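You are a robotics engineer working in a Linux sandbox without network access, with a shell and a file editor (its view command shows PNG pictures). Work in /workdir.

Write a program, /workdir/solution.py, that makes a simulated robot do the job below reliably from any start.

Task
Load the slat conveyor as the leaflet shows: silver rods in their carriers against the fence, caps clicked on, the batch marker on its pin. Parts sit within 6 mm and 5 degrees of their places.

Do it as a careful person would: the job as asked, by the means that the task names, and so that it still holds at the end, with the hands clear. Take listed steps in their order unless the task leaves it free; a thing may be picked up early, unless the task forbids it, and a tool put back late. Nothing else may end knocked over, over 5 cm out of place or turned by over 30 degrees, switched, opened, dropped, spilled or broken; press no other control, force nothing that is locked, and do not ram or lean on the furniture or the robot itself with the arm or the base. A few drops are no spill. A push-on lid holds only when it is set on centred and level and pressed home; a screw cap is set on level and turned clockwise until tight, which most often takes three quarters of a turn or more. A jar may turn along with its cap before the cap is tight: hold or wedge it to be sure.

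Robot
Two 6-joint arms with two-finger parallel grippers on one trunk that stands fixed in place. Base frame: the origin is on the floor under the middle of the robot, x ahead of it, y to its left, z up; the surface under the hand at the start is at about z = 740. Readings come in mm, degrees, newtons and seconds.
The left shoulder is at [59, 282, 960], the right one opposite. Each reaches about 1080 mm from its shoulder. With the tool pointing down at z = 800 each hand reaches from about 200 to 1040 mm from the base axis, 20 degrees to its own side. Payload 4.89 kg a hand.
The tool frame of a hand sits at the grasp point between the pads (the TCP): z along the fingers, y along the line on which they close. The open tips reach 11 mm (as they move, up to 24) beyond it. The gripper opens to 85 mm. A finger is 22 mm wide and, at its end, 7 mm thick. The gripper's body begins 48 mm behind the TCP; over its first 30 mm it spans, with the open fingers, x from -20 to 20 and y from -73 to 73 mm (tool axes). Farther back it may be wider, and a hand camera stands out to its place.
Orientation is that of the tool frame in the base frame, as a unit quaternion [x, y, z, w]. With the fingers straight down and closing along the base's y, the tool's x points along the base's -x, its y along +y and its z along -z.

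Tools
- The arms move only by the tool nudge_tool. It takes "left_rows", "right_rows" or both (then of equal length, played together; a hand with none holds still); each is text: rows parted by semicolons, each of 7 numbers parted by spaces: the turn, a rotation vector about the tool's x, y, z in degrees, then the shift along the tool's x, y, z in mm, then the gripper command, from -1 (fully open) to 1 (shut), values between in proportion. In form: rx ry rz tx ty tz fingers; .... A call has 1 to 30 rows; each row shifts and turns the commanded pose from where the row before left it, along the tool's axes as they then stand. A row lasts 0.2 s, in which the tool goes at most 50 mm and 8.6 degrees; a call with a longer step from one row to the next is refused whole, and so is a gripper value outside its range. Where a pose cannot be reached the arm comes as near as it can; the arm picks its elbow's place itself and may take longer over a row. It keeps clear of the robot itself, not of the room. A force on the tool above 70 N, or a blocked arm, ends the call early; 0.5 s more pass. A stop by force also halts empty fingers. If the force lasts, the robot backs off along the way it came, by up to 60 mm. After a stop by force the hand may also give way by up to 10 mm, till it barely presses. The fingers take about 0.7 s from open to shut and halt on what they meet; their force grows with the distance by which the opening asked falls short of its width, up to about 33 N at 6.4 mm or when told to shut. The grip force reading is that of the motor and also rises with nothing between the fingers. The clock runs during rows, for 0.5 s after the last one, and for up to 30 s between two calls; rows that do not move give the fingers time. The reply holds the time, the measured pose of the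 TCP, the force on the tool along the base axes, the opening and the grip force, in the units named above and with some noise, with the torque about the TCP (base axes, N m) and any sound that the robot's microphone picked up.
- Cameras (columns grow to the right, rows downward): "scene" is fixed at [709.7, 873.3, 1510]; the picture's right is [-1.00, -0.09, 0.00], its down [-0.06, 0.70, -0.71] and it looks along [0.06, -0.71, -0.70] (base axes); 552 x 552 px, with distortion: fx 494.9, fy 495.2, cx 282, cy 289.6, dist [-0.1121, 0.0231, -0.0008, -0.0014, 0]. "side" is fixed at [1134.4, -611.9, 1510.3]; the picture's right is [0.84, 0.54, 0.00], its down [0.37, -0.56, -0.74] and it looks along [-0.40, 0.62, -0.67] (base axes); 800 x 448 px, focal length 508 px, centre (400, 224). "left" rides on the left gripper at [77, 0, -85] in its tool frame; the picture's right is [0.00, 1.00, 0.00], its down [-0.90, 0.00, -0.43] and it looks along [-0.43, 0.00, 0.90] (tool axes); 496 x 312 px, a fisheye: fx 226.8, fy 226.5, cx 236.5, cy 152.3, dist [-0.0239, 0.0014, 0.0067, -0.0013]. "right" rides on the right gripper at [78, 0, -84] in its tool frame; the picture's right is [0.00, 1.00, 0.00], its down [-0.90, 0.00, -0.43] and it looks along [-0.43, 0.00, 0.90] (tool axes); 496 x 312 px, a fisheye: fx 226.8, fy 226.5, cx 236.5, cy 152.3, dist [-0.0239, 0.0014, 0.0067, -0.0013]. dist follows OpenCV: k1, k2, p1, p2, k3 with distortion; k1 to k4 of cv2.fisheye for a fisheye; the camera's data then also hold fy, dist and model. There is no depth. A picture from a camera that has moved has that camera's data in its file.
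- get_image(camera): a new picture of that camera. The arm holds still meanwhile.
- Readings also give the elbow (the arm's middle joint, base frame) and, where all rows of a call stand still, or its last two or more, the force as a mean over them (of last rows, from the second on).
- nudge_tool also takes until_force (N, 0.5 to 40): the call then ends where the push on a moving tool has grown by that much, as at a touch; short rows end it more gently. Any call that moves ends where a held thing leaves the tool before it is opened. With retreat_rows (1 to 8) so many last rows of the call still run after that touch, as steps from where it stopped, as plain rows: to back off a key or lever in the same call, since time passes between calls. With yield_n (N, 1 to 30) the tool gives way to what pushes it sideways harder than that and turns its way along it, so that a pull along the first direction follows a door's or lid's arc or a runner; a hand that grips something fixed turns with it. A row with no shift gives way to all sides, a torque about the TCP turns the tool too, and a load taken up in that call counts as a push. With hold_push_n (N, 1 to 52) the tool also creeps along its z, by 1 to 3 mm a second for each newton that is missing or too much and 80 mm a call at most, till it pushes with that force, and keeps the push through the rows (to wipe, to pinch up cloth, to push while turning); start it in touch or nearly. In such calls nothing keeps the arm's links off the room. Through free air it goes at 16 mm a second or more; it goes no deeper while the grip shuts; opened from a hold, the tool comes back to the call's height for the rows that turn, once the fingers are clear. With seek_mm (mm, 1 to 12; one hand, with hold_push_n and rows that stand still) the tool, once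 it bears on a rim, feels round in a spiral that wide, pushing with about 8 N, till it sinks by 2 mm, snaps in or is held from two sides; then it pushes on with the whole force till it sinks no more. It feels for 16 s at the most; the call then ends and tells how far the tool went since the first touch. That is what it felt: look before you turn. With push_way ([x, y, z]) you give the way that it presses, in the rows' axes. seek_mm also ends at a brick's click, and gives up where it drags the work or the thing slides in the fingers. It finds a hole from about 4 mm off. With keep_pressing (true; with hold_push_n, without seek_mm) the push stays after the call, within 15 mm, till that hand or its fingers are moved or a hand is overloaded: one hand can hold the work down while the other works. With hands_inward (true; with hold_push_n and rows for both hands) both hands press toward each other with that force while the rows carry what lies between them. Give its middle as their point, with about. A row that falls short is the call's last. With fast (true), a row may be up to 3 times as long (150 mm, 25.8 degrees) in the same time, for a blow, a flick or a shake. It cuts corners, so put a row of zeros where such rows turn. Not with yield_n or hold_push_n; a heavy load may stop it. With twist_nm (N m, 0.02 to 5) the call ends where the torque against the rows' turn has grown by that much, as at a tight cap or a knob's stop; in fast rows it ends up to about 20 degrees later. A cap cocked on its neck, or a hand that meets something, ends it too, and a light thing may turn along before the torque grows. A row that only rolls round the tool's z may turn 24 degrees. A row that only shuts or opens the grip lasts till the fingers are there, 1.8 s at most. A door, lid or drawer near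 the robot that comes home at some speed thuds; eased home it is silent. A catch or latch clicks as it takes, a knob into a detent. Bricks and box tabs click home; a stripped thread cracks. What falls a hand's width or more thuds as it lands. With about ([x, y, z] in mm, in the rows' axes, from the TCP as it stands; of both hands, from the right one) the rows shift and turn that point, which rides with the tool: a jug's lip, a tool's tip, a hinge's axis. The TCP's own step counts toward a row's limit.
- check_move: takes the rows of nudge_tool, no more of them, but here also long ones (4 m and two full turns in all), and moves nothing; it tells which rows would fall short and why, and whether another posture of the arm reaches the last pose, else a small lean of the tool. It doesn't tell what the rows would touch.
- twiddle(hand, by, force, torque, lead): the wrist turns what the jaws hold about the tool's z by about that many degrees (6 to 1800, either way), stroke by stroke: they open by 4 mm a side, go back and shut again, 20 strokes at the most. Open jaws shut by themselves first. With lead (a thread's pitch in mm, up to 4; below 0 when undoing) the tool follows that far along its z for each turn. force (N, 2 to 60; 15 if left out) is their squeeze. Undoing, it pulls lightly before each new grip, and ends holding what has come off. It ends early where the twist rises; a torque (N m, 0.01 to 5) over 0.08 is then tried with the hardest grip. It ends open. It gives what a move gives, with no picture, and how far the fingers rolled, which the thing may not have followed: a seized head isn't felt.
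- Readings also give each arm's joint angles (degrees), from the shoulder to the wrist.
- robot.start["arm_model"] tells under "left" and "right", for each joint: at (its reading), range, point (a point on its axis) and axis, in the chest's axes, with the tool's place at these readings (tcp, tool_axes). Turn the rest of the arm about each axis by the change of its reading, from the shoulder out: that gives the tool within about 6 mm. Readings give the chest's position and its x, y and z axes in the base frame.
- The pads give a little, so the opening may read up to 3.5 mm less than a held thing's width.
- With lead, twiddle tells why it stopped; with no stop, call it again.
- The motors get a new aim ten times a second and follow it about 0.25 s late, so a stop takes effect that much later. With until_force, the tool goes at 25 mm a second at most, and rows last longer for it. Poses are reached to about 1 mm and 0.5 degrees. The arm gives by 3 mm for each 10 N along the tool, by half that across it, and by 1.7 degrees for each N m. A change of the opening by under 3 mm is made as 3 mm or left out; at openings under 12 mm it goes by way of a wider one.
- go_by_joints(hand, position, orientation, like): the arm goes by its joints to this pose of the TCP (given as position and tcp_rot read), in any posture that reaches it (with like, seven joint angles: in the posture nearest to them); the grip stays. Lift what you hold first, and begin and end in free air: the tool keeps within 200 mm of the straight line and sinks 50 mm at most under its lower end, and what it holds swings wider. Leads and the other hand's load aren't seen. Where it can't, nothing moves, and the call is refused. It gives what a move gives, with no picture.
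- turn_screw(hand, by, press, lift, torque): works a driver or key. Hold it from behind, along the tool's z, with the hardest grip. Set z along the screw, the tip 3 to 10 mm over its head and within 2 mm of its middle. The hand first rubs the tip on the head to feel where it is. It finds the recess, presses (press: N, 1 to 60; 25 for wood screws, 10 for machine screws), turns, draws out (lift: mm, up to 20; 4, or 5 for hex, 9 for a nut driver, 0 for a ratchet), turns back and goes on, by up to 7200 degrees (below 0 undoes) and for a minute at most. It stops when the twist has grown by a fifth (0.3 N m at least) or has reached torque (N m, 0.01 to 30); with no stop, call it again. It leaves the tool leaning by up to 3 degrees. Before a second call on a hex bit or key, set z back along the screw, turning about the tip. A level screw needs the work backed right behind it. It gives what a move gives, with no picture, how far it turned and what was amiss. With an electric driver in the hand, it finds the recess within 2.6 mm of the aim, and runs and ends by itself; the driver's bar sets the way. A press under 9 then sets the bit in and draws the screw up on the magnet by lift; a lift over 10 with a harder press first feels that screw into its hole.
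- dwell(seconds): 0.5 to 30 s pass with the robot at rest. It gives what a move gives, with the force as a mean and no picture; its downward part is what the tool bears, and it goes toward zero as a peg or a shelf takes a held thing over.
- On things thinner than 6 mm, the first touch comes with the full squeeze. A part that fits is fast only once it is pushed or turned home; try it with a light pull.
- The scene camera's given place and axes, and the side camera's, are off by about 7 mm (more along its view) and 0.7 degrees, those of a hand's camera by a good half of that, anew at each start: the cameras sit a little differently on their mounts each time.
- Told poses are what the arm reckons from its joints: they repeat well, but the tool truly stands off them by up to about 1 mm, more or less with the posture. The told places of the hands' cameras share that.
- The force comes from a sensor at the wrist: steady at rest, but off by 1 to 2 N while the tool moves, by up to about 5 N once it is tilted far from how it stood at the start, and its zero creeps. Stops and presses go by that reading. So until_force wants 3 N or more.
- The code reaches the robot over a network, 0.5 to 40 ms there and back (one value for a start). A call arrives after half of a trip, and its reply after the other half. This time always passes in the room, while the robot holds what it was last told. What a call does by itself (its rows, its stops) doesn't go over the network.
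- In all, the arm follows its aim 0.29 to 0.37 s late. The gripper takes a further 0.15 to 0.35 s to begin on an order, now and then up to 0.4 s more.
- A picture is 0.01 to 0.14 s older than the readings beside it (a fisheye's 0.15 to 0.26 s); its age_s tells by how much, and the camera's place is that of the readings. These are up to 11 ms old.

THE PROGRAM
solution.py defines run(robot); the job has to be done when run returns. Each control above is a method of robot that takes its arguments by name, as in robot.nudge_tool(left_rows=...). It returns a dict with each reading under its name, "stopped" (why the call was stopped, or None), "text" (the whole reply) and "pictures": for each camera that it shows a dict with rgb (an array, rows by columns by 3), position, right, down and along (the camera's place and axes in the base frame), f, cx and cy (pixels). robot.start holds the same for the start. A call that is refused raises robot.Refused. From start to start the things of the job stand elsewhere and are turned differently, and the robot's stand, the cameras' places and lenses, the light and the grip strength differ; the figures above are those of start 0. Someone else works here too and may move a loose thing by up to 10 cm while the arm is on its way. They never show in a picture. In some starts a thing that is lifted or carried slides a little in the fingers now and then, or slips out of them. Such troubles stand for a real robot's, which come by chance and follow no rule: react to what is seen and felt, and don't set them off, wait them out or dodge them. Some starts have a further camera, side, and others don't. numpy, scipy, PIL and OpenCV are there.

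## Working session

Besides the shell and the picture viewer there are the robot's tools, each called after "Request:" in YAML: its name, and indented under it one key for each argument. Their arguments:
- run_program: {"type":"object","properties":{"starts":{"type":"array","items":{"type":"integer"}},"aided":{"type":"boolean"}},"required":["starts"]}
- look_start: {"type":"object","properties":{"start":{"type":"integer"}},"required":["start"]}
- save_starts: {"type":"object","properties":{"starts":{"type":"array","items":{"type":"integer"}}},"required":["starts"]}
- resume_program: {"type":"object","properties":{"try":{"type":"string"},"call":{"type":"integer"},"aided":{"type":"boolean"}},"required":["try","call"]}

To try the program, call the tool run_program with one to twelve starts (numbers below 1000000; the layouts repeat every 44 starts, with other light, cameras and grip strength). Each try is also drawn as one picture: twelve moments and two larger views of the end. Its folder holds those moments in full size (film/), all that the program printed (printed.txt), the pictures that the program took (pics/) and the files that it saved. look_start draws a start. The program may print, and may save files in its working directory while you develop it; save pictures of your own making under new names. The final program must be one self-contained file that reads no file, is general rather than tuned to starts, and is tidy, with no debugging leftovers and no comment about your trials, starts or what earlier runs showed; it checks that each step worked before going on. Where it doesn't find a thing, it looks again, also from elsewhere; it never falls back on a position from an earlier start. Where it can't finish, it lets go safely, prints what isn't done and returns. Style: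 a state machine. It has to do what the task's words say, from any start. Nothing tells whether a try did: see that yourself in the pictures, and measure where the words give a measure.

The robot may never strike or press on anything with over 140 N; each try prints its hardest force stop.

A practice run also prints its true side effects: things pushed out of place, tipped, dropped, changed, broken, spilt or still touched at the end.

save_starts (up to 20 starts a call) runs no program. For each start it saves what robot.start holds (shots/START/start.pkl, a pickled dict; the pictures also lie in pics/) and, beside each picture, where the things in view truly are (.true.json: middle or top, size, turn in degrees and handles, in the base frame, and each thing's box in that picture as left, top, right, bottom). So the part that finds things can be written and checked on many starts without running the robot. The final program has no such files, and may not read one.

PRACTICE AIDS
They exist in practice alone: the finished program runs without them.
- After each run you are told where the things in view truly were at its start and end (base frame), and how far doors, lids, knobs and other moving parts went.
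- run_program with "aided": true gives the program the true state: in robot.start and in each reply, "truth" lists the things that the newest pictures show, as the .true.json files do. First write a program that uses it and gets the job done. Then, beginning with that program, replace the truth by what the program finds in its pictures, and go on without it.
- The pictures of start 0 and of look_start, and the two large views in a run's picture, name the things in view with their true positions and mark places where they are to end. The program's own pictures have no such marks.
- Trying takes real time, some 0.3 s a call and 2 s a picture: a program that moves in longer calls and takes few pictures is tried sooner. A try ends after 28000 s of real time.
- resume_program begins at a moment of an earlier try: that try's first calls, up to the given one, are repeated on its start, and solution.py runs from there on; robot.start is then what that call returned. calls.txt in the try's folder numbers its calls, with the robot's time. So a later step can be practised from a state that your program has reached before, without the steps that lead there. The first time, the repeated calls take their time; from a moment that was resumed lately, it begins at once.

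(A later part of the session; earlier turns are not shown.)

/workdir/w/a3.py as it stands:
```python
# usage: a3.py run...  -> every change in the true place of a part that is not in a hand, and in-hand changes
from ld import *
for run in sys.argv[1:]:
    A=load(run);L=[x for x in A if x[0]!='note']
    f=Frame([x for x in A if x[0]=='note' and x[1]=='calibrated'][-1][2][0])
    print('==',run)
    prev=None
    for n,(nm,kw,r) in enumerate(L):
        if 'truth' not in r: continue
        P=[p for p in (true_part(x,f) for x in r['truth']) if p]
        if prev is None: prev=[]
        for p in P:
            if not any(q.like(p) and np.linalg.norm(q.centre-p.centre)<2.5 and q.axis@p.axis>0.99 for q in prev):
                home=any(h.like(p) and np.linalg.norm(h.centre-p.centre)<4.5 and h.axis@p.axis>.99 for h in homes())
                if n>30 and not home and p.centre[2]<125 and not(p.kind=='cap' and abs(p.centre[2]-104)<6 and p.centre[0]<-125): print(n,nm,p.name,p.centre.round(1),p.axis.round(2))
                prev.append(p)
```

View /workdir/w/m1.png

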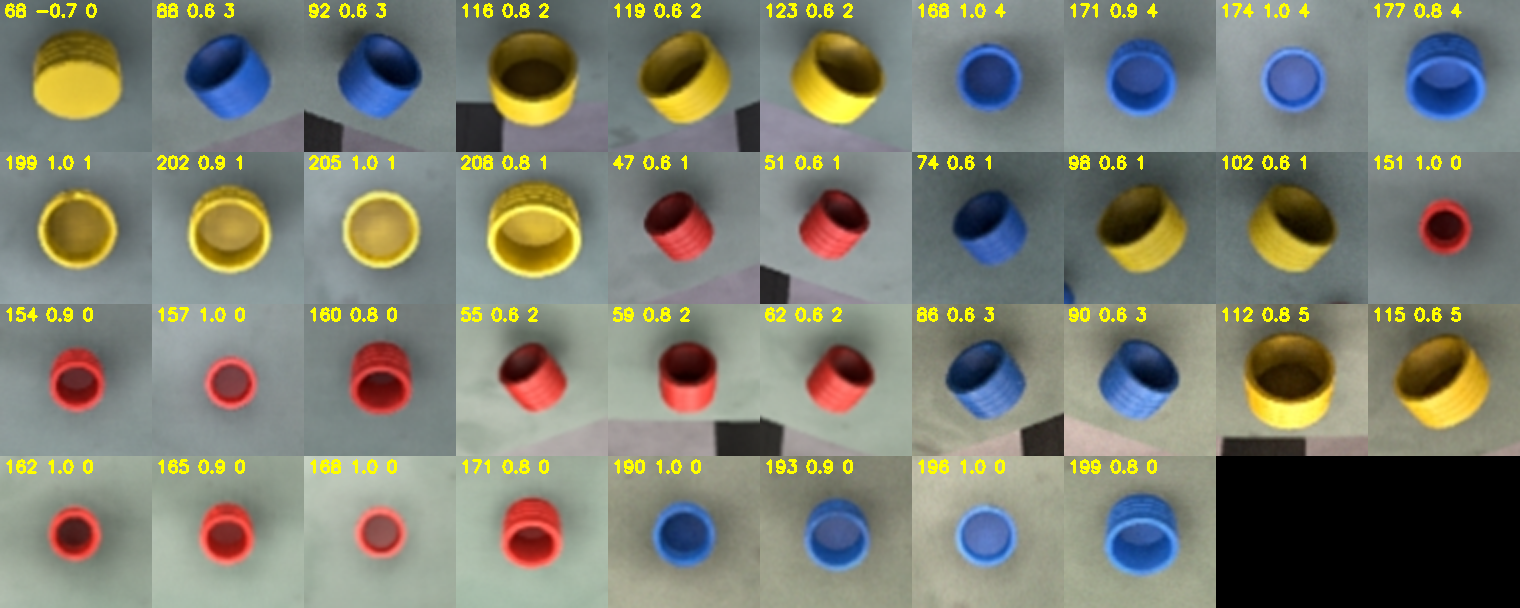

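Request:
run_program:
  starts: [44,45,46,47,48,49,50,51,52,53,54,55]
  aided: true

```text
start 44: the program ran to its end; ended at 838 s after 463 calls; force stops 0; side effects: none; picture: runs/017_start44/film.png
truly, at the start (base frame, mm): medium silver rod middle [720.0, -284.0, 752.0], turned -95.0 degrees; thin silver rod middle [711.0, 522.0, 750.0], turned -80.0 degrees; thick silver rod middle [736.0, 360.0, 756.0], turned 94.0 degrees; thin silver rod middle [788.0, -225.0, 750.0], turned 95.0 degrees; medium silver rod middle [754.0, 423.0, 752.0], turned -97.0 degrees; thick silver rod middle [764.0, -344.0, 756.0], turned 95.0 degrees; thin silver rod middle [715.0, 302.0, 750.0], turned -95.0 degrees; batch marker middle [889.0, 360.0, 771.0], turned -72.0 degrees; blue rod cap middle [734.0, 196.0, 749.0], turned 105.0 degrees; red rod cap middle [770.0, 3.0, 749.0], turned -161.0 degrees; yellow rod cap middle [684.0, -165.0, 749.0], turned 45.0 degrees; red rod cap middle [664.0, 209.0, 749.0], turned -9.0 degrees; blue rod cap middle [753.0, -133.0, 749.0], turned -115.0 degrees; yellow rod cap middle [715.0, 125.0, 749.0], turned 29.0 degrees; red rod cap middle [668.0, -36.0, 749.0], turned 85.0 degrees
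truly, at the end (base frame, mm): medium silver rod middle [876.0, -36.0, 843.0], turned -90.0 degrees; thin silver rod middle [876.0, 137.0, 841.0], turned -90.0 degrees; thick silver rod middle [876.0, 78.0, 847.0], turned -90.0 degrees; thin silver rod middle [875.0, -153.0, 841.0], turned -90.0 degrees; medium silver rod middle [876.0, 195.0, 843.0], turned -90.0 degrees; thick silver rod middle [876.0, -94.0, 847.0], turned -90.0 degrees; thin silver rod middle [876.0, 21.0, 841.0], turned -90.0 degrees; batch marker middle [908.0, 253.0, 846.0], turned -12.0 degrees; blue rod cap middle [793.0, 195.0, 843.0], turned -90.0 degrees; red rod cap middle [792.0, -154.0, 841.0], turned 90.0 degrees; yellow rod cap middle [793.0, -94.0, 847.0], turned 90.0 degrees; red rod cap middle [793.0, 137.0, 841.0], turned -90.0 degrees; blue rod cap middle [688.0, -28.0, 749.0], turned 57.0 degrees; yellow rod cap middle [793.0, 78.0, 847.0], turned 90.0 degrees; red rod cap middle [793.0, 21.0, 841.0], turned 90.0 degrees
[335] carry: a move ended early (stopped in row 15 (right hand): the held thing left the tool; the commanded pose is now the measured one)
[463] Not done: the blue cap 290 mm along from the pin is not home.

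start 45: the program ran to its end; ended at 733 s after 434 calls; force stops 0; side effects: none; picture: runs/017_start45/film.png
truly, at the start (base frame, mm): medium silver rod middle [786.0, -414.0, 752.0], turned -81.0 degrees; thin silver rod middle [819.0, 402.0, 750.0], turned -97.0 degrees; thick silver rod middle [746.0, 247.0, 756.0], turned 90.0 degrees; thin silver rod middle [755.0, -315.0, 750.0], turned 78.0 degrees; medium silver rod middle [831.0, 318.0, 752.0], turned -79.0 degrees; thick silver rod middle [808.0, -500.0, 756.0], turned 86.0 degrees; thin silver rod middle [786.0, 195.0, 750.0], turned -95.0 degrees; batch marker middle [1072.0, 359.0, 771.0], turned 174.0 degrees; blue rod cap middle [697.0, 97.0, 749.0], turned 79.0 degrees; red rod cap middle [696.0, -94.0, 749.0], turned -118.0 degrees; yellow rod cap middle [745.0, -244.0, 749.0], turned -49.0 degrees; red rod cap middle [774.0, 139.0, 749.0], turned 173.0 degrees; blue rod cap middle [767.0, -175.0, 749.0], turned -71.0 degrees; yellow rod cap middle [800.0, -100.0, 749.0], turned 6.0 degrees; red rod cap middle [755.0, 31.0, 749.0], turned 154.0 degrees
truly, at the end (base frame, mm): medium silver rod middle [925.0, -137.0, 843.0], turned -90.0 degrees; thin silver rod middle [924.0, 37.0, 841.0], turned -90.0 degrees; thick silver rod middle [925.0, -22.0, 847.0], turned -90.0 degrees; thin silver rod middle [926.0, -253.0, 841.0], turned -90.0 degrees; medium silver rod middle [925.0, 95.0, 843.0], turned -90.0 degrees; thick silver rod middle [925.0, -195.0, 847.0], turned -90.0 degrees; thin silver rod middle [925.0, -79.0, 841.0], turned -90.0 degrees; batch marker middle [958.0, 153.0, 846.0], turned 170.0 degrees; blue rod cap middle [841.0, 94.0, 843.0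], turned 90.0 degrees; red rod cap middle [842.0, -79.0, 841.0], turned -90.0 degrees; yellow rod cap middle [842.0, -195.0, 847.0], turned -90.0 degrees; red rod cap middle [841.0, 36.0, 841.0], turned 90.0 degrees; blue rod cap middle [842.0, -137.0, 843.0], turned 90.0 degrees; yellow rod cap middle [842.0, -22.0, 847.0], turned 90.0 degrees; red rod cap middle [843.0, -253.0, 841.0], turned -90.0 degrees

start 46: the program ran to its end; ended at 832 s after 469 calls; force stops 0; side effects: none; picture: runs/017_start46/film.png
truly, at the start (base frame, mm): medium silver rod middle [771.0, -229.0, 752.0], turned -92.0 degrees; thin silver rod middle [711.0, 571.0, 750.0], turned -84.0 degrees; thick silver rod middle [784.0, 400.0, 756.0], turned 95.0 degrees; thin silver rod middle [755.0, -149.0, 750.0], turned 105.0 degrees; medium silver rod middle [767.0, 472.0, 752.0], turned -82.0 degrees; thick silver rod middle [770.0, -290.0, 756.0], turned 86.0 degrees; thin silver rod middle [723.0, 334.0, 750.0], turned -93.0 degrees; batch marker middle [925.0, 433.0, 771.0], turned 152.0 degrees; blue rod cap middle [612.0, 267.0, 749.0], turned 64.0 degrees; red rod cap middle [704.0, 6.0, 749.0], turned -136.0 degrees; yellow rod cap middle [792.0, 36.0, 749.0], turned 30.0 degrees; red rod cap middle [785.0, 219.0, 749.0], turned 100.0 degrees; blue rod cap middle [723.0, -64.0, 749.0], turned 46.0 degrees; yellow rod cap middle [725.0, 240.0, 749.0], turned 87.0 degrees; red rod cap middle [705.0, 108.0, 749.0], turned -1.0 degrees
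truly, at the end (base frame, mm): medium silver rod middle [876.0, 13.0, 843.0], turned -90.0 degrees; thin silver rod middle [874.0, 186.0, 841.0], turned -90.0 degrees; thick silver rod middle [874.0, 128.0, 847.0], turned -90.0 degrees; thin silver rod middle [876.0, -103.0, 841.0], turned -90.0 degrees; medium silver rod middle [874.0, 245.0, 843.0], turned -90.0 degrees; thick silver rod middle [876.0, -45.0, 847.0], turned -90.0 degrees; thin silver rod middle [875.0, 71.0, 841.0], turned -90.0 degrees; batch marker middle [908.0, 303.0, 846.0], turned 152.0 degrees; blue rod cap middle [791.0, 244.0, 843.0], turned 90.0 degrees; red rod cap middle [793.0, -103.0, 841.0], turned -90.0 degrees; yellow rod cap middle [793.0, -45.0, 847.0], turned 86.0 degrees; red rod cap middle [791.0, 186.0, 841.0], turned -90.0 degrees; blue rod cap middle [793.0, 13.0, 843.0], turned 90.0 degrees; yellow rod cap middle [791.0, 128.0, 847.0], turned -90.0 degrees; red rod cap middle [792.0, 70.0, 841.0], turned 90.0 degrees

start 47: the program ran to its end; ended at 910 s after 500 calls; force stops 0; side effects: none; picture: runs/017_start47/film.png
truly, at the start (base frame, mm): medium silver rod middle [793.0, -351.0, 752.0], turned -96.0 degrees; thin silver rod middle [779.0, 494.0, 750.0], turned -108.0 degrees; thick silver rod middle [740.0, 315.0, 756.0], turned 91.0 degrees; thin silver rod middle [714.0, -260.0, 750.0], turned 80.0 degrees; medium silver rod middle [723.0, 374.0, 752.0], turned -87.0 degrees; thick silver rod middle [769.0, -452.0, 756.0], turned 124.0 degrees; thin silver rod middle [702.0, 253.0, 750.0], turned -97.0 degrees; batch marker middle [1032.0, 439.0, 771.0], turned 18.0 degrees; blue rod cap middle [796.0, 83.0, 749.0],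 turned -13.0 degrees; red rod cap middle [754.0, -157.0, 749.0], turned 17.0 degrees; yellow rod cap middle [669.0, -136.0, 749.0], turned 95.0 degrees; red rod cap middle [741.0, 188.0, 749.0], turned 164.0 degrees; blue rod cap middle [749.0, -105.0, 749.0], turned -105.0 degrees; yellow rod cap middle [744.0, -28.0, 749.0], turned 70.0 degrees; red rod cap middle [812.0, 14.0, 749.0], turned -57.0 degrees
truly, at the end (base frame, mm): medium silver rod middle [876.0, -88.0, 843.0], turned -90.0 degrees; thin silver rod middle [876.0, 86.0, 841.0], turned -90.0 degrees; thick silver rod middle [876.0, 28.0, 847.0], turned -90.0 degrees; thin silver rod middle [875.0, -204.0, 841.0], turned -90.0 degrees; medium silver rod middle [876.0, 145.0, 843.0], turned -90.0 degrees; thick silver rod middle [876.0, -145.0, 847.0], turned -90.0 degrees; thin silver rod middle [876.0, -29.0, 841.0], turned -90.0 degrees; batch marker middle [908.0, 203.0, 846.0], turned 18.0 degrees; blue rod cap middle [793.0, 145.0, 843.0], turned -90.0 degrees; red rod cap middle [792.0, -203.0, 841.0], turned -90.0 degrees; yellow rod cap middle [793.0, 28.0, 847.0], turned 90.0 degrees; red rod cap middle [793.0, 86.0, 841.0], turned 90.0 degrees; blue rod cap middle [793.0, -88.0, 843.0], turned 90.0 degrees; yellow rod cap middle [793.0, -145.0, 847.0], turned -90.0 degrees; red rod cap middle [793.0, -30.0, 841.0], turned 90.0 degrees
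[55] grasp: the red cap is no longer where it was

start 48: the program ran to its end; ended at 881 s after 473 calls; force stops 0; side effects: none; picture: runs/017_start48/film.png
truly, at the start (base frame, mm): medium silver rod middle [753.0, -187.0, 752.0], turned -84.0 degrees; thin silver rod middle [738.0, 593.0, 750.0], turned -108.0 degrees; thick silver rod middle [703.0, 449.0, 756.0], turned 93.0 degrees; thin silver rod middle [774.0, -133.0, 750.0], turned 87.0 degrees; medium silver rod middle [720.0, 505.0, 752.0], turned -87.0 degrees; thick silver rod middle [827.0, -292.0, 756.0], turned 55.0 degrees; thin silver rod middle [725.0, 400.0, 750.0], turned -90.0 degrees; batch marker middle [915.0, 547.0, 771.0], turned -8.0 degrees; blue rod cap middle [765.0, 248.0, 749.0], turned 92.0 degrees; red rod cap middle [749.0, 120.0, 749.0], turned -7.0 degrees; yellow rod cap middle [750.0, -63.0, 749.0], turned 123.0 degrees; red rod cap middle [718.0, 250.0, 749.0], turned -124.0 degrees; blue rod cap middle [793.0, 166.0, 749.0], turned -177.0 degrees; yellow rod cap middle [637.0, 212.0, 749.0], turned 140.0 degrees; red rod cap middle [665.0, 137.0, 749.0], turned 165.0 degrees
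truly, at the end (base frame, mm): medium silver rod middle [876.0, 63.0, 843.0], turned -90.0 degrees; thin silver rod middle [876.0, 237.0, 841.0], turned -90.0 degrees; thick silver rod middle [876.0, 178.0, 847.0], turned -90.0 degrees; thin silver rod middle [876.0, -53.0, 841.0], turned -90.0 degrees; medium silver rod middle [876.0, 295.0, 843.0], turned -90.0 degrees; thick silver rod middle [876.0, 5.0, 847.0], turned -90.0 degrees; thin silver rod middle [876.0, 121.0, 841.0], turned -90.0 degrees; batch marker middle [908.0, 353.0, 846.0], turned -8.0 degrees; blue rod cap middle [793.0, 62.0, 843.0], turned -90.0 degrees; red rod cap middle [793.0, -53.0, 841.0], turned 90.0 degrees; yellow rod cap middle [793.0, 5.0, 847.0], turned -90.0 degrees; red rod cap middle [793.0, 121.0, 841.0], turned 90.0 degrees; blue rod cap middle [793.0, 294.0, 843.0], turned 90.0 degrees; yellow rod cap middle [793.0, 178.0, 847.0], turned 90.0 degrees; red rod cap middle [793.0, 237.0, 841.0], turned 90.0 degrees
[317] grasp: the red cap is no longer where it was

start 49: the program ran to its end; ended at 786 s after 438 calls; force stops 0; side effects: none; picture: runs/017_start49/film.png
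truly, at the start (base frame, mm): medium silver rod middle [785.0, -242.0, 752.0], turned -74.0 degrees; thin silver rod middle [801.0, 602.0, 750.0], turned -79.0 degrees; thick silver rod middle [709.0, 394.0, 756.0], turned 88.0 degrees; thin silver rod middle [763.0, -170.0, 750.0], turned 93.0 degrees; medium silver rod middle [806.0, 479.0, 752.0], turned -95.0 degrees; thick silver rod middle [746.0, -342.0, 756.0], turned 74.0 degrees; thin silver rod middle [725.0, 338.0, 750.0], turned -85.0 degrees; batch marker middle [937.0, 434.0, 771.0], turned -43.0 degrees; blue rod cap middle [687.0, 193.0, 749.0], turned -154.0 degrees; red rod cap middle [736.0, -24.0, 749.0], turned 70.0 degrees; yellow rod cap middle [699.0, -117.0, 749.0], turned 166.0 degrees; red rod cap middle [736.0, 268.0, 749.0], turned 153.0 degrees; blue rod cap middle [691.0, 47.0, 749.0], turned 25.0 degrees; yellow rod cap middle [786.0, 202.0, 749.0], turned 33.0 degrees; red rod cap middle [705.0, 124.0, 749.0], turned -33.0 degrees
truly, at the end (base frame, mm): medium silver rod middle [876.0, 13.0, 843.0], turned -90.0 degrees; thin silver rod middle [876.0, 186.0, 841.0], turned -90.0 degrees; thick silver rod middle [874.0, 129.0, 847.0], turned -90.0 degrees; thin silver rod middle [875.0, -104.0, 841.0], turned -90.0 degrees; medium silver rod middle [876.0, 245.0, 843.0], turned -90.0 degrees; thick silver rod middle [876.0, -45.0, 847.0], turned -90.0 degrees; thin silver rod middle [875.0, 71.0, 841.0], turned -90.0 degrees; batch marker middle [908.0, 303.0, 846.0], turned -44.0 degrees; blue rod cap middle [793.0, 245.0, 843.0], turned -90.0 degrees; red rod cap middle [792.0, -103.0, 841.0], turned -90.0 degrees; yellow rod cap middle [793.0, -45.0, 847.0], turned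 -90.0 degrees; red rod cap middle [793.0, 186.0, 841.0], turned 90.0 degrees; blue rod cap middle [793.0, 13.0, 843.0], turned 90.0 degrees; yellow rod cap middle [791.0, 129.0, 847.0], turned 90.0 degrees; red rod cap middle [792.0, 71.0, 841.0], turned 90.0 degrees

start 50: the program ran to its end; ended at 883 s after 496 calls; force stops 0; side effects: none; picture: runs/017_start50/film.png
truly, at the start (base frame, mm): medium silver rod middle [812.0, -337.0, 752.0], turned -97.0 degrees; thin silver rod middle [739.0, 476.0, 750.0], turned -121.0 degrees; thick silver rod middle [754.0, 320.0, 756.0], turned 94.0 degrees; thin silver rod middle [705.0, -256.0, 750.0], turned 94.0 degrees; medium silver rod middle [724.0, 384.0, 752.0], turned -87.0 degrees; thick silver rod middle [804.0, -410.0, 756.0], turned 85.0 degrees; thin silver rod middle [757.0, 227.0, 750.0], turned -111.0 degrees; batch marker middle [1038.0, 316.0, 771.0], turned -18.0 degrees; blue rod cap middle [735.0, 148.0, 749.0], turned -169.0 degrees; red rod cap middle [653.0, -193.0, 749.0], turned -154.0 degrees; yellow rod cap middle [744.0, -182.0, 749.0], turned 160.0 degrees; red rod cap middle [623.0, 179.0, 749.0], turned 110.0 degrees; blue rod cap middle [691.0, -61.0, 749.0], turned -51.0 degrees; yellow rod cap middle [765.0, 17.0, 749.0], turned -164.0 degrees; red rod cap middle [710.0, 95.0, 749.0], turned -123.0 degrees
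truly, at the end (base frame, mm): medium silver rod middle [876.0, -87.0, 843.0], turned -90.0 degrees; thin silver rod middle [876.0, 86.0, 841.0], turned -90.0 degrees; thick silver rod middle [876.0, 29.0, 847.0], turned -90.0 degrees; thin silver rod middle [876.0, -203.0, 841.0], turned -90.0 degrees; medium silver rod middle [876.0, 144.0, 843.0], turned -90.0 degrees; thick silver rod middle [876.0, -144.0, 847.0], turned -90.0 degrees; thin silver rod middle [876.0, -29.0, 841.0], turned -90.0 degrees; batch marker middle [908.0, 203.0, 846.0], turned -17.0 degrees; blue rod cap middle [793.0, 144.0, 843.0], turned 90.0 degrees; red rod cap middle [793.0, -203.0, 841.0], turned -90.0 degrees; yellow rod cap middle [793.0, -144.0, 847.0], turned -90.0 degrees; red rod cap middle [793.0, 86.0, 841.0], turned 90.0 degrees; blue rod cap middle [793.0, -87.0, 843.0], turned 90.0 degrees; yellow rod cap middle [793.0, 29.0, 847.0], turned 90.0 degrees; red rod cap middle [793.0, -29.0, 841.0], turned 90.0 degrees
[350] grasp: the blue cap is no longer where it was

start 51: the program ran to its end; ended at 807 s after 461 calls; force stops 0; side effects: none; picture: runs/017_start51/film.png
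truly, at the start (base frame, mm): medium silver rod middle [880.0, -279.0, 752.0], turned -90.0 degrees; thin silver rod middle [905.0, 554.0, 750.0], turned -122.0 degrees; thick silver rod middle [831.0, 348.0, 756.0], turned 94.0 degrees; thin silver rod middle [823.0, -192.0, 750.0], turned 62.0 degrees; medium silver rod middle [847.0, 413.0, 752.0], turned -89.0 degrees; thick silver rod middle [805.0, -360.0, 756.0], turned 89.0 degrees; thin silver rod middle [775.0, 300.0, 750.0], turned -90.0 degrees; batch marker middle [1023.0, 424.0, 771.0], turned 0.0 degrees; blue rod cap middle [734.0, 130.0, 749.0], turned -104.0 degrees; red rod cap middle [717.0, -12.0, 749.0], turned 154.0 degrees; yellow rod cap middle [723.0, -282.0, 749.0], turned -118.0 degrees; red rod cap middle [697.0, 191.0, 749.0], turned 141.0 degrees; blue rod cap middle [721.0, -95.0, 749.0], turned 76.0 degrees; yellow rod cap middle [806.0, 30.0, 749.0], turned -124.0 degrees; red rod cap middle [676.0, 117.0, 749.0], turned 59.0 degrees
truly, at the end (base frame, mm): medium silver rod middle [925.0, -37.0, 843.0], turned -90.0 degrees; thin silver rod middle [926.0, 137.0, 841.0], turned -89.0 degrees; thick silver rod middle [926.0, 80.0, 847.0], turned -90.0 degrees; thin silver rod middle [925.0, -154.0, 841.0], turned -90.0 degrees; medium silver rod middle [926.0, 195.0, 843.0], turned -90.0 degrees; thick silver rod middle [926.0, -96.0, 847.0], turned -90.0 degrees; thin silver rod middle [926.0, 21.0, 841.0], turned -90.0 degrees; batch marker middle [958.0, 253.0, 846.0], turned 0.0 degrees; blue rod cap middle [843.0, 195.0, 843.0], turned -90.0 degrees; red rod cap middle [842.0, -154.0, 841.0], turned 90.0 degrees; yellow rod cap middle [843.0, -95.0, 847.0], turned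 -90.0 degrees; red rod cap middle [843.0, 136.0, 841.0], turned 90.0 degrees; blue rod cap middle [842.0, -37.0, 843.0], turned 90.0 degrees; yellow rod cap middle [843.0, 79.0, 847.0], turned -90.0 degrees; red rod cap middle [843.0, 20.0, 841.0], turned 90.0 degrees
[278] carry: a move ended early (stopped in row 13 (left hand): the held thing left the tool; the commanded pose is now the measured one)

start 52: the program ran to its end; ended at 890 s after 500 calls; force stops 0; side effects: none; picture: runs/017_start52/film.png
truly, at the start (base frame, mm): medium silver rod middle [770.0, -368.0, 752.0], turned -83.0 degrees; thin silver rod middle [793.0, 466.0, 750.0], turned -114.0 degrees; thick silver rod middle [779.0, 300.0, 756.0], turned 84.0 degrees; thin silver rod middle [804.0, -305.0, 750.0], turned 82.0 degrees; medium silver rod middle [797.0, 375.0, 752.0], turned -83.0 degrees; thick silver rod middle [753.0, -443.0, 756.0], turned 89.0 degrees; thin silver rod middle [772.0, 243.0, 750.0], turned -88.0 degrees; batch marker middle [989.0, 342.0, 771.0], turned -75.0 degrees; blue rod cap middle [855.0, -16.0, 749.0], turned 38.0 degrees; red rod cap middle [733.0, -51.0, 749.0], turned 15.0 degrees; yellow rod cap middle [782.0, -141.0, 749.0], turned 25.0 degrees; red rod cap middle [758.0, 89.0, 749.0], turned 122.0 degrees; blue rod cap middle [791.0, -78.0, 749.0], turned -93.0 degrees; yellow rod cap middle [834.0, 151.0, 749.0], turned 29.0 degrees; red rod cap middle [776.0, -13.0, 749.0], turned 96.0 degrees
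truly, at the end (base frame, mm): medium silver rod middle [926.0, -87.0, 843.0], turned -90.0 degrees; thin silver rod middle [925.0, 86.0, 841.0], turned -90.0 degrees; thick silver rod middle [926.0, 28.0, 847.0], turned -90.0 degrees; thin silver rod middle [926.0, -203.0, 841.0], turned -90.0 degrees; medium silver rod middle [926.0, 144.0, 843.0], turned -90.0 degrees; thick silver rod middle [925.0, -144.0, 847.0], turned -90.0 degrees; thin silver rod middle [925.0, -30.0, 841.0], turned -90.0 degrees; batch marker middle [957.0, 203.0, 846.0], turned -75.0 degrees; blue rod cap middle [843.0, 144.0, 843.0], turned -90.0 degrees; red rod cap middle [842.0, -29.0, 841.0], turned 90.0 degrees; yellow rod cap middle [842.0, -145.0, 847.0], turned 90.0 degrees; red rod cap middle [842.0, 86.0, 841.0], turned -90.0 degrees; blue rod cap middle [843.0, -87.0, 843.0], turned 90.0 degrees; yellow rod cap middle [843.0, 28.0, 847.0], turned 90.0 degrees; red rod cap middle [843.0, -204.0, 841.0], turned 90.0 degrees
[419] grasp: a move ended early (stopped in row 9 (right hand): the held thing left the tool; the commanded pose is now the measured one)

start 53: the program ran to its end; ended at 905 s after 497 calls; force stops 0; side effects: none; picture: runs/017_start53/film.png
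truly, at the start (base frame, mm): medium silver rod middle [867.0, -346.0, 752.0], turned -91.0 degrees; thin silver rod middle [924.0, 471.0, 750.0], turned -62.0 degrees; thick silver rod middle [851.0, 293.0, 756.0], turned 89.0 degrees; thin silver rod middle [841.0, -260.0, 750.0], turned 75.0 degrees; medium silver rod middle [804.0, 376.0, 752.0], turned -95.0 degrees; thick silver rod middle [921.0, -435.0, 756.0], turned 120.0 degrees; thin silver rod middle [831.0, 236.0, 750.0], turned -90.0 degrees; batch marker middle [967.0, 376.0, 771.0], turned -50.0 degrees; blue rod cap middle [844.0, 66.0, 749.0], turned -7.0 degrees; red rod cap middle [759.0, -122.0, 749.0], turned -69.0 degrees; yellow rod cap middle [831.0, -127.0, 749.0], turned 15.0 degrees; red rod cap middle [822.0, 144.0, 749.0], turned 62.0 degrees; blue rod cap middle [806.0, -47.0, 749.0], turned 112.0 degrees; yellow rod cap middle [783.0, 23.0, 749.0], turned 38.0 degrees; red rod cap middle [757.0, 146.0, 749.0], turned -104.0 degrees
truly, at the end (base frame, mm): medium silver rod middle [976.0, -87.0, 843.0], turned -90.0 degrees; thin silver rod middle [976.0, 87.0, 841.0], turned -90.0 degrees; thick silver rod middle [976.0, -145.0, 847.0], turned -90.0 degrees; thin silver rod middle [976.0, -204.0, 841.0], turned -90.0 degrees; medium silver rod middle [976.0, 145.0, 843.0], turned -90.0 degrees; thick silver rod middle [975.0, 29.0, 847.0], turned -90.0 degrees; thin silver rod middle [976.0, -29.0, 841.0], turned -90.0 degrees; batch marker middle [1008.0, 203.0, 846.0], turned -51.0 degrees; blue rod cap middle [893.0, 145.0, 843.0], turned 90.0 degrees; red rod cap middle [893.0, -204.0, 841.0], turned -90.0 degrees; yellow rod cap middle [893.0, -145.0, 847.0], turned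 90.0 degrees; red rod cap middle [893.0, -29.0, 841.0], turned -90.0 degrees; blue rod cap middle [893.0, -88.0, 843.0], turned 90.0 degrees; yellow rod cap middle [892.0, 28.0, 847.0], turned -90.0 degrees; red rod cap middle [893.0, 87.0, 841.0], turned -90.0 degrees
[397] grasp: the yellow cap is no longer where it was

start 54: the program ran to its end; ended at 882 s after 504 calls; force stops 0; side effects: none; picture: runs/017_start54/film.png
truly, at the start (base frame, mm): medium silver rod middle [714.0, -397.0, 752.0], turned -85.0 degrees; thin silver rod middle [782.0, 408.0, 750.0], turned -84.0 degrees; thick silver rod middle [691.0, 256.0, 756.0], turned 82.0 degrees; thin silver rod middle [699.0, -259.0, 750.0], turned 127.0 degrees; medium silver rod middle [759.0, 341.0, 752.0], turned -91.0 degrees; thick silver rod middle [710.0, -520.0, 756.0], turned 106.0 degrees; thin silver rod middle [648.0, 175.0, 750.0], turned -89.0 degrees; batch marker middle [975.0, 293.0, 771.0], turned 19.0 degrees; blue rod cap middle [717.0, -6.0, 749.0], turned 7.0 degrees; red rod cap middle [723.0, -110.0, 749.0], turned 129.0 degrees; yellow rod cap middle [573.0, -229.0, 749.0], turned -94.0 degrees; red rod cap middle [652.0, 105.0, 749.0], turned 8.0 degrees; blue rod cap middle [675.0, -150.0, 749.0], turned 17.0 degrees; yellow rod cap middle [728.0, 82.0, 749.0], turned 168.0 degrees; red rod cap middle [632.0, 34.0, 749.0], turned 15.0 degrees
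truly, at the end (base frame, mm): medium silver rod middle [826.0, -137.0, 843.0], turned -90.0 degrees; thin silver rod middle [826.0, 36.0, 841.0], turned -90.0 degrees; thick silver rod middle [824.0, -21.0, 847.0], turned -90.0 degrees; thin silver rod middle [826.0, -253.0, 841.0], turned -90.0 degrees; medium silver rod middle [825.0, 94.0, 843.0], turned -90.0 degrees; thick silver rod middle [826.0, -194.0, 847.0], turned -90.0 degrees; thin silver rod middle [826.0, -79.0, 841.0], turned -90.0 degrees; batch marker middle [858.0, 153.0, 846.0], turned 19.0 degrees; blue rod cap middle [742.0, 94.0, 843.0], turned -90.0 degrees; red rod cap middle [743.0, -253.0, 841.0], turned -90.0 degrees; yellow rod cap middle [743.0, -194.0, 847.0], turned -90.0 degrees; red rod cap middle [743.0, -79.0, 841.0], turned 90.0 degrees; blue rod cap middle [743.0, -137.0, 843.0], turned 90.0 degrees; yellow rod cap middle [741.0, -21.0, 847.0], turned -90.0 degrees; red rod cap middle [743.0, 36.0, 841.0], turned 90.0 degrees
[321] grasp: the yellow cap is no longer where it was

start 55: the program ran to its end; ended at 890 s after 468 calls; force stops 0; side effects: none; picture: runs/017_start55/film.png
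truly, at the start (base frame, mm): medium silver rod middle [780.0, -235.0, 752.0], turned -84.0 degrees; thin silver rod middle [784.0, 556.0, 750.0], turned -92.0 degrees; thick silver rod middle [704.0, 410.0, 756.0], turned 95.0 degrees; thin silver rod middle [782.0, -149.0, 750.0], turned 68.0 degrees; medium silver rod middle [753.0, 480.0, 752.0], turned -83.0 degrees; thick silver rod middle [823.0, -355.0, 756.0], turned 92.0 degrees; thin silver rod middle [756.0, 317.0, 750.0], turned -90.0 degrees; batch marker middle [963.0, 423.0, 771.0], turned -30.0 degrees; blue rod cap middle [805.0, 138.0, 749.0], turned 119.0 degrees; red rod cap middle [718.0, -26.0, 749.0], turned 87.0 degrees; yellow rod cap middle [635.0, -89.0, 749.0], turned 14.0 degrees; red rod cap middle [716.0, 239.0, 749.0], turned 149.0 degrees; blue rod cap middle [772.0, 28.0, 749.0], turned -1.0 degrees; yellow rod cap middle [661.0, 124.0, 749.0], turned -55.0 degrees; red rod cap middle [782.0, -25.0, 749.0], turned 71.0 degrees
truly, at the end (base frame, mm): medium silver rod middle [876.0, 13.0, 843.0], turned -90.0 degrees; thin silver rod middle [875.0, 187.0, 841.0], turned -90.0 degrees; thick silver rod middle [876.0, 129.0, 847.0], turned -90.0 degrees; thin silver rod middle [876.0, -103.0, 841.0], turned -90.0 degrees; medium silver rod middle [876.0, 245.0, 843.0], turned -90.0 degrees; thick silver rod middle [876.0, -45.0, 847.0], turned -90.0 degrees; thin silver rod middle [873.0, 71.0, 841.0], turned -90.0 degrees; batch marker middle [908.0, 303.0, 846.0], turned 0.0 degrees; blue rod cap middle [793.0, 245.0, 843.0], turned -90.0 degrees; red rod cap middle [793.0, -103.0, 841.0], turned -90.0 degrees; yellow rod cap middle [793.0, -45.0, 847.0], turned 90.0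 degrees; red rod cap middle [792.0, 186.0, 841.0], turned -90.0 degrees; blue rod cap middle [793.0, 13.0, 843.0], turned 90.0 degrees; yellow rod cap middle [793.0, 128.0, 847.0], turned -90.0 degrees; red rod cap middle [790.0, 71.0, 841.0], turned -90.0 degrees
[35] grasp: the blue cap is no longer where it was
```

```bash
cd /workdir/w; grep "stock\|PRINT" ../runs/017_start44/dev.txt | cut -c1-420 | tail -4; python3 a3.py 017_start44 017_start51 017_start52; echo; grep -h threaded ../runs/017*/dev.txt | awk '{print $4,$5}' | sort | uniq -c | head -20;  grep -h "threaded" ../runs/017*/dev.txt | grep -v "\[-\?0\. *-\?0\. *-\?0\.\]" | head; grep -h "threaded marker" ../runs/017*/dev.txt; grep -c "heard snap" ../runs/017*/dev.txt | tr '\n' ' '
```

```text
335 t604 PRINT carry: a move ended early (stopped in row 15 (right hand): the held thing left the tool; the commanded pose is now the measured one)
364 t653 stock [908.1  49.7 739.8   0.1] [132.  133.6 -14.5] [blue cap@[-220.2  -78.3    9. ]^[-0.0, -0.0, 1.0], yellow cap@[-224.1 -214.8    9. ]^[0.0, 0.0, -1.0], red cap@[-137.7  -47.4    9. ]^[0.0, 0.0, -1.0]] [red cap@[-115.4  -28.7  101.8]^[1.0, 0.0, 0.0], 20 mm rod@[-31.7 -29.  101.3]^[1.0, 0.0, 0.0], yellow cap@[-115.3   28.3  107.3]^[1.0, 0.0, 0.0], 32 mm rod@[-31.7  29.  107.3]^[1.0, 0.0, 0.0], red cap@[-11
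462 t828 stock [908.1  49.7 739.8   0.1] [132.  133.6 -14.5] [blue cap@[-220.1  -78.2    9. ]^[0.0, 0.0, -1.0]] [red cap@[-116.3 -203.2  102.2]^[1.0, 0.0, 0.0], 20 mm rod@[ -31.7 -203.   101.3]^[1.0, 0.0, 0.0], yellow cap@[-115.1 -144.6  107.4]^[1.0, 0.0, 0.0], 32 mm rod@[ -31.7 -145.   107.3]^[1.0, 0.0, 0.0], red cap@[-115.2  -28.8  101.5]^[1.0, 0.0, 0.0], 20 mm rod@[-31.7 -29.  101.3]^[1.0, 0.0, 0.0], yellow cap@[-
463 t838 PRINT Not done: the blue cap 290 mm along from the pin is not home.
== 017_start44
39 nudge_tool 25 mm rod [-153.8  373.5  102.2] [ 0.99 -0.12 -0.  ]
43 nudge_tool 25 mm rod [-43.  145.4 104.2] [ 1. -0. -0.]
63 nudge_tool 20 mm rod [-197.7  472.5   99.2] [ 0.98  0.17 -0.  ]
71 nudge_tool 20 mm rod [-42.1  87.4 101.2] [ 1. -0. -0.]
89 nudge_tool 32 mm rod [-172.8  310.5  105.2] [-1.   -0.07 -0.  ]
94 nudge_tool 32 mm rod [-43.1  29.4 107.2] [ 1. -0. -0.]
114 nudge_tool 20 mm rod [-192.9  252.5   99.2] [ 1.   -0.09 -0.  ]
118 nudge_tool 20 mm rod [-43.2 -28.6 101.2] [ 1. -0. -0.]
140 nudge_tool 25 mm rod [-187.5 -333.5  102.2] [ 1.   -0.07 -0.  ]
148 nudge_tool 25 mm rod [-43.2 -85.6 104.2] [ 1. -0. -0.]
166 nudge_tool 32 mm rod [-144.5 -394.5  104.2] [-0.99 -0.1   0.03]
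174 nudge_tool 32 mm rod [ -42.3 -144.6  107.2] [ 1.   -0.    0.03]
194 nudge_tool 20 mm rod [-120.4 -288.6   99.2] [-1.   -0.09 -0.  ]
199 nudge_tool 20 mm rod [ -42.3 -201.6  101.2] [ 1. -0. -0.]
221 nudge_tool marker [-20.8 309.3 120.2] [-0. -0. -1.]
292 nudge_tool yellow cap [-116.1   28.4  107.2] [-1.   -0.02 -0.  ]
317 nudge_tool red cap [-116.2  -28.6  101.2] [-1.    0.02 -0.02]
335 nudge_tool blue cap [-220.2  -77.5    9.2] [-0.  0.  1.]
408 nudge_tool yellow cap [-116.3 -143.6  107.2] [-1.    0.   -0.02]
425 nudge_tool red cap [-170.2  -47.5   92.2] [-0. -0. -1.]
430 nudge_tool red cap [-116.4 -203.6  102.2] [-1.    0.07 -0.02]
== 017_start51
38 nudge_tool 25 mm rod [-110.3  363.4  102.3] [ 1.    0.02 -0.  ]
42 nudge_tool 25 mm rod [-40.6 145.4 104.3] [ 1. -0. -0.]
60 nudge_tool 20 mm rod [-52.2 502.4  98.3] [ 0.85 -0.53  0.03]
68 nudge_tool 20 mm rod [-41.6  87.4 101.3] [ 1.   -0.    0.03]
86 nudge_tool 32 mm rod [-126.4  297.5  104.3] [-1.   -0.07 -0.  ]
95 nudge_tool 32 mm rod [-41.7  28.4 107.3] [ 1. -0. -0.]
113 nudge_tool 20 mm rod [-182.5  250.5   99.3] [ 1. -0. -0.]
118 nudge_tool 20 mm rod [-40.8 -29.6 101.3] [ 1. -0. -0.]
136 nudge_tool 25 mm rod [ -78.1 -329.6  101.3] [ 1. -0. -0.]
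140 nudge_tool 25 mm rod [-41.8 -87.6 104.3] [ 1.   -0.    0.02]
161 nudge_tool 32 mm rod [-153.2 -409.5  105.3] [-1.    0.02 -0.  ]
169 nudge_tool 32 mm rod [ -41.9 -145.6  107.3] [ 1.   -0.    0.05]
187 nudge_tool 20 mm rod [-135.  -242.5   99.3] [-0.88  0.47 -0.  ]
195 nudge_tool 20 mm rod [ -42.  -202.6  101.3] [ 1. -0. -0.]
214 nudge_tool marker [ 65.7 373.2 118.3] [-0. -0. -1.]
261 nudge_tool red cap [-115.6   85.4  101.3] [-1.   -0.05 -0.03]
278 nudge_tool yellow cap [-230.8  -34.4    9.3] [-0. -0. -1.]
349 nudge_tool red cap [-117.8  -30.6  100.3] [-1.    0.02 -0.03]
350 nudge_tool red cap [-114.8  -30.6  101.3] [-1.  0. -0.]
377 nudge_tool blue cap [-115.8  -86.6  104.3] [-1.    0.   -0.02]
427 nudge_tool red cap [-116.  -203.6  101.3] [-1.   -0.05 -0.03]
== 017_start52
39 nudge_tool blue cap [-102.7  -15.8   98.3] [-0. -0. -1.]
40 nudge_tool blue cap [-263.7   24.4   53.3] [ 0.   -0.02 -1.  ]
42 nudge_tool blue cap [-265.7   25.4   24.3] [ 0.   -0.02 -1.  ]
44 nudge_tool blue cap [-265.7   25.4    9.3] [ 0.   -0.02 -1.  ]
56 nudge_tool yellow cap [-123.5  151.3   98.3] [-0. -0. -1.]
57 nudge_tool yellow cap [-265.5  149.4   55.3] [-0. -0. -1.]
59 nudge_tool yellow cap [-264.5  150.4   23.3] [-0. -0. -1.]
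64 nudge_tool yellow cap [-264.5  150.4    9.3] [-0. -0. -1.]
76 nudge_tool 25 mm rod [-160.3  374.3  102.3] [ 0.99  0.1  -0.  ]
84 nudge_tool 25 mm rod [-43.5 145.2 104.3] [ 1.   -0.    0.05]
102 nudge_tool 20 mm rod [-165.2  465.3   99.3] [ 0.91 -0.42 -0.  ]
106 nudge_tool 20 mm rod [-43.6  86.2 101.3] [ 1. -0. -0.]
123 nudge_tool 32 mm rod [-179.4  299.3  105.3] [-0.99  0.11 -0.  ]
132 nudge_tool 32 mm rod [-39.6  28.2 107.3] [ 1.   -0.    0.02]
149 nudge_tool 20 mm rod [-186.4  242.3   99.3] [ 1.    0.03 -0.  ]
157 nudge_tool 20 mm rod [-42.7 -28.8 102.3] [ 1.   -0.    0.03]
178 nudge_tool 25 mm rod [-190.1 -367.7  102.3] [ 0.99  0.12 -0.  ]
186 nudge_tool 25 mm rod [-41.8 -86.8 104.3] [ 1. -0. -0.]
203 nudge_tool 32 mm rod [-205.1 -442.7  105.3] [-1.    0.02 -0.  ]
211 nudge_tool 32 mm rod [ -39.8 -145.8  107.3] [ 1.   -0.    0.03]
228 nudge_tool 20 mm rod [-155.  -304.7   99.3] [-0.99  0.14 -0.  ]
229 nudge_tool 20 mm rod [-166.1 -399.7   56.3] [ 1. -0. -0.]
231 nudge_tool 20 mm rod [-166.1 -399.7   24.3] [ 1. -0. -0.]
236 nudge_tool 20 mm rod [-166.1 -399.7   10.3] [ 1. -0. -0.]
247 nudge_tool 20 mm rod [-166.1 -399.7   99.3] [ 1. -0. -0.]
252 nudge_tool 20 mm rod [ -43.9 -202.8  101.3] [ 1. -0. -0.]
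274 nudge_tool marker [ 30.7 342.1 120.3] [-0. -0. -1.]
300 nudge_tool blue cap [-117.5  144.3  103.3] [ 0.99 -0.16 -0.02]
335 nudge_tool yellow cap [-264.5  150.4   97.3] [-0. -0. -1.]
343 nudge_tool yellow cap [-116.6   28.3  107.3] [-1.   -0.02 -0.02]
363 nudge_tool red cap [-116.7  -28.7  101.3] [-1.    0.02 -0.02]
378 nudge_tool blue cap [-167.8  -78.7   97.3] [-0. -0. -1.]
382 nudge_tool blue cap [-116.8  -86.7  104.3] [-1.    0.02 -0.02]
405 nudge_tool yellow cap [-116.8 -144.7  108.3] [-1.   -0.02 -0.02]
419 nudge_tool red cap [-237.8 -121.6    9.3] [-0. -0. -1.]
466 nudge_tool red cap [-116.9 -202.7  101.3] [-1.    0.   -0.03]

     23 blue cap
      1 marker [-1.6
     12 marker [0.
      2 marker [1.6
     36 red cap
     27 yellow cap
239 t410 threaded marker [1.6 0.  0. ] 0.90 [-2.8  0.8  3.1]
265 t471 threaded marker [1.6 0.  0. ] 24.82 [-1.2  0.2  1.5]
268 t478 threaded marker [-1.6  0.   0. ] 1.39 [-0.5  0.3  2.7]
424 t762 threaded yellow cap [0.  0.  1.6] 15.30 [-1.5  1.4 -0.6]
431 t771 threaded yellow cap [ 0.   0.  -1.6] 15.40 [-0.5  1.7 -0.8]
437 t780 threaded yellow cap [0.  1.6 0. ] 0.87 [-2.7  1.3 -1.2]
229 t416 threaded marker [0. 0. 0.] 0.71 [ 1.6 -0.8  1.5]
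232 t399 threaded marker [0. 0. 0.] 23.94 [-1.8  0.6  3.2]
239 t410 threaded marker [1.6 0.  0. ] 0.90 [-2.8  0.8  3.1]
259 t464 threaded marker [0. 0. 0.] 23.65 [-0.9 -0.2  0.6]
265 t471 threaded marker [1.6 0.  0. ] 24.82 [-1.2  0.2  1.5]
268 t478 threaded marker [-1.6  0.   0. ] 1.39 [-0.5  0.3  2.7]
307 t568 threaded marker [0. 0. 0.] 0.61 [-0.   0.4 -0.1]
238 t447 threaded marker [0. 0. 0.] 0.71 [-0.2  0.2  1. ]
248 t452 threaded marker [0. 0. 0.] 0.03 [0.3 0.7 0.3]
247 t442 threaded marker [0. 0. 0.] 0.81 [0.6 0.4 0.9]
218 t397 threaded marker [0. 0. 0.] 0.90 [ 0.5 -1.4  0.9]
282 t501 threaded marker [0. 0. 0.] 0.32 [ 1.1 -0.   1. ]
268 t491 threaded marker [0. 0. 0.] 0.90 [-0.9  0.4  3.4]
264 t460 threaded marker [0. 0. 0.] 0.51 [-0.2  1.6  0.2]
293 t568 threaded marker [0. 0. 0.] 0.71 [0.6 0.4 1.3]
../runs/017_start44/dev.txt:6 ../runs/017_start45/dev.txt:7 ../runs/017_start46/dev.txt:7 ../runs/017_start47/dev.txt:7 ../runs/017_start48/dev.txt:7 ../runs/017_start49/dev.txt:7 ../runs/017_start50/dev.txt:7 ../runs/017_start51/dev.txt:7 ../runs/017_start52/dev.txt:7 ../runs/017_start53/dev.txt:7 ../runs/017_start54/dev.txt:7 ../runs/017_start55/dev.txt:7 
```

```bash
cd /workdir/w; awk '$1>=364 && $1<=400' ../runs/017_start44/dev.txt | grep -v " home \|stock" | cut -c1-250
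```

```text
364 t653 state CHOOSE
364 t653 state INSPECT
364 t653 plan 12 right blue cap@[-220.2  -78.3    9. ]^[-0.0, -0.0, 1.0] [-220.2  -96.1   27.4  -90.   -44. ] 51.00 drop(blue cap@[-265.  -125.    13.5]^[0.5, 0.87, 0.0] y-120 False)
368 t673 inspect blue cap@[-220.2  -78.3    9. ]^[-0.0, -0.0, 1.0] fit(blue cap@[-218.4  -78.4    9. ]^[0.0, 0.0, 1.0] q0.91 n46)
368 t673 state CHOOSE
368 t673 state INSPECT
368 t673 plan 12 right blue cap@[-218.4  -78.4    9. ]^[-0.0, -0.0, -1.0] [-214.4  -85.4   28.9  -60.   -22. ] 51.00 drop(blue cap@[-115.2  -87.   103.8]^[1.0, 0.0, 0.0] y0 True)
371 t676 inspect blue cap@[-218.4  -78.4    9. ]^[-0.0, -0.0, -1.0] fit(blue cap@[-219.   -77.5    9. ]^[0.0, 0.0, -1.0] q1.00 n46)
371 t676 state GRASP
374 t680 inspect blue cap@[-219.   -77.5    9. ]^[0.0, 0.0, -1.0] fit(blue cap@[-218.9  -77.7    9. ]^[0.0, 0.0, -1.0] q1.00 n46)
375 t682 state CHOOSE
375 t682 state INSPECT
375 t682 plan 12 right blue cap@[-218.9  -77.7    9. ]^[-0.0, -0.0, 1.0] [-218.9  -95.4   27.4  -90.   -44. ] 51.00 drop(blue cap@[-265.  -125.    13.5]^[0.5, 0.87, 0.0] y-120 False)
378 t687 inspect blue cap@[-218.9  -77.7    9. ]^[-0.0, -0.0, 1.0] fit(blue cap@[-218.5  -78.3    9. ]^[0.0, 0.0, 1.0] q0.93 n46)
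378 t687 state CHOOSE
378 t687 state INSPECT
378 t687 plan 12 right blue cap@[-218.5  -78.3    9. ]^[-0.0, -0.0, -1.0] [-214.5  -85.3   28.9  -60.   -22. ] 51.00 drop(blue cap@[-115.2  -87.   103.8]^[1.0, 0.0, 0.0] y0 True)
381 t691 inspect blue cap@[-218.5  -78.3    9. ]^[-0.0, -0.0, -1.0] fit(blue cap@[-219.1  -77.4    9. ]^[0.0, 0.0, -1.0] q1.00 n46)
381 t691 state GRASP
384 t694 inspect blue cap@[-219.1  -77.4    9. ]^[0.0, 0.0, -1.0] fit(blue cap@[-219.1  -77.7    9. ]^[0.0, 0.0, -1.0] q1.00 n46)
385 t696 state CHOOSE
385 t696 state INSPECT
385 t696 plan 12 right blue cap@[-219.1  -77.7    9. ]^[-0.0, -0.0, 1.0] [-219.1  -95.4   27.4  -90.   -44. ] 51.00 drop(blue cap@[-265.  -125.    13.5]^[0.5, 0.87, 0.0] y-120 False)
388 t701 inspect blue cap@[-219.1  -77.7    9. ]^[-0.0, -0.0, 1.0] fit(blue cap@[-218.8  -78.4    9. ]^[0.0, 0.0, 1.0] q0.91 n46)
388 t701 state CHOOSE
388 t701 state INSPECT
388 t701 plan 12 right blue cap@[-218.8  -78.4    9. ]^[-0.0, -0.0, -1.0] [-214.8  -85.4   28.9  -60.   -22. ] 51.00 drop(blue cap@[-115.2  -87.   103.8]^[1.0, 0.0, 0.0] y0 True)
391 t704 inspect blue cap@[-218.8  -78.4    9. ]^[-0.0, -0.0, -1.0] fit(blue cap@[-219.2  -77.3    9. ]^[0.0, 0.0, -1.0] q1.00 n46)
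391 t704 state CHOOSE
391 t704 state INSPECT
391 t704 plan 12 right blue cap@[-219.2  -77.3    9. ]^[-0.0, -0.0, 1.0] [-219.2  -95.    27.4  -90.   -44. ] 51.00 drop(blue cap@[-265.  -125.    13.5]^[0.5, 0.87, 0.0] y-120 False)
394 t709 inspect blue cap@[-219.2  -77.3    9. ]^[-0.0, -0.0, 1.0] fit(blue cap@[-218.8  -78.8    9. ]^[0.0, 0.0, 1.0] q0.93 n46)
394 t709 state CHOOSE
394 t709 state INSPECT
394 t709 plan 13 right yellow cap@[-224.1 -214.8    9. ]^[0.0, 0.0, -1.0] [-217.3 -218.7   28.3  -30.   -22. ] 58.00 drop(yellow cap@[-115.2 -145.   107.3]^[1.0, 0.0, 0.0] y0 True)
397 t713 inspect yellow cap@[-224.1 -214.8    9. ]^[0.0, 0.0, -1.0] fit(yellow cap@[-223.3 -214.1    9. ]^[0.0, 0.0, -1.0] q1.00 n46)
397 t713 state GRASP
400 t716 inspect yellow cap@[-223.3 -214.1    9. ]^[0.0, 0.0, -1.0] fit(yellow cap@[-223.6 -214.3    9. ]^[0.0, 0.0, -1.0] q1.00 n46)
```

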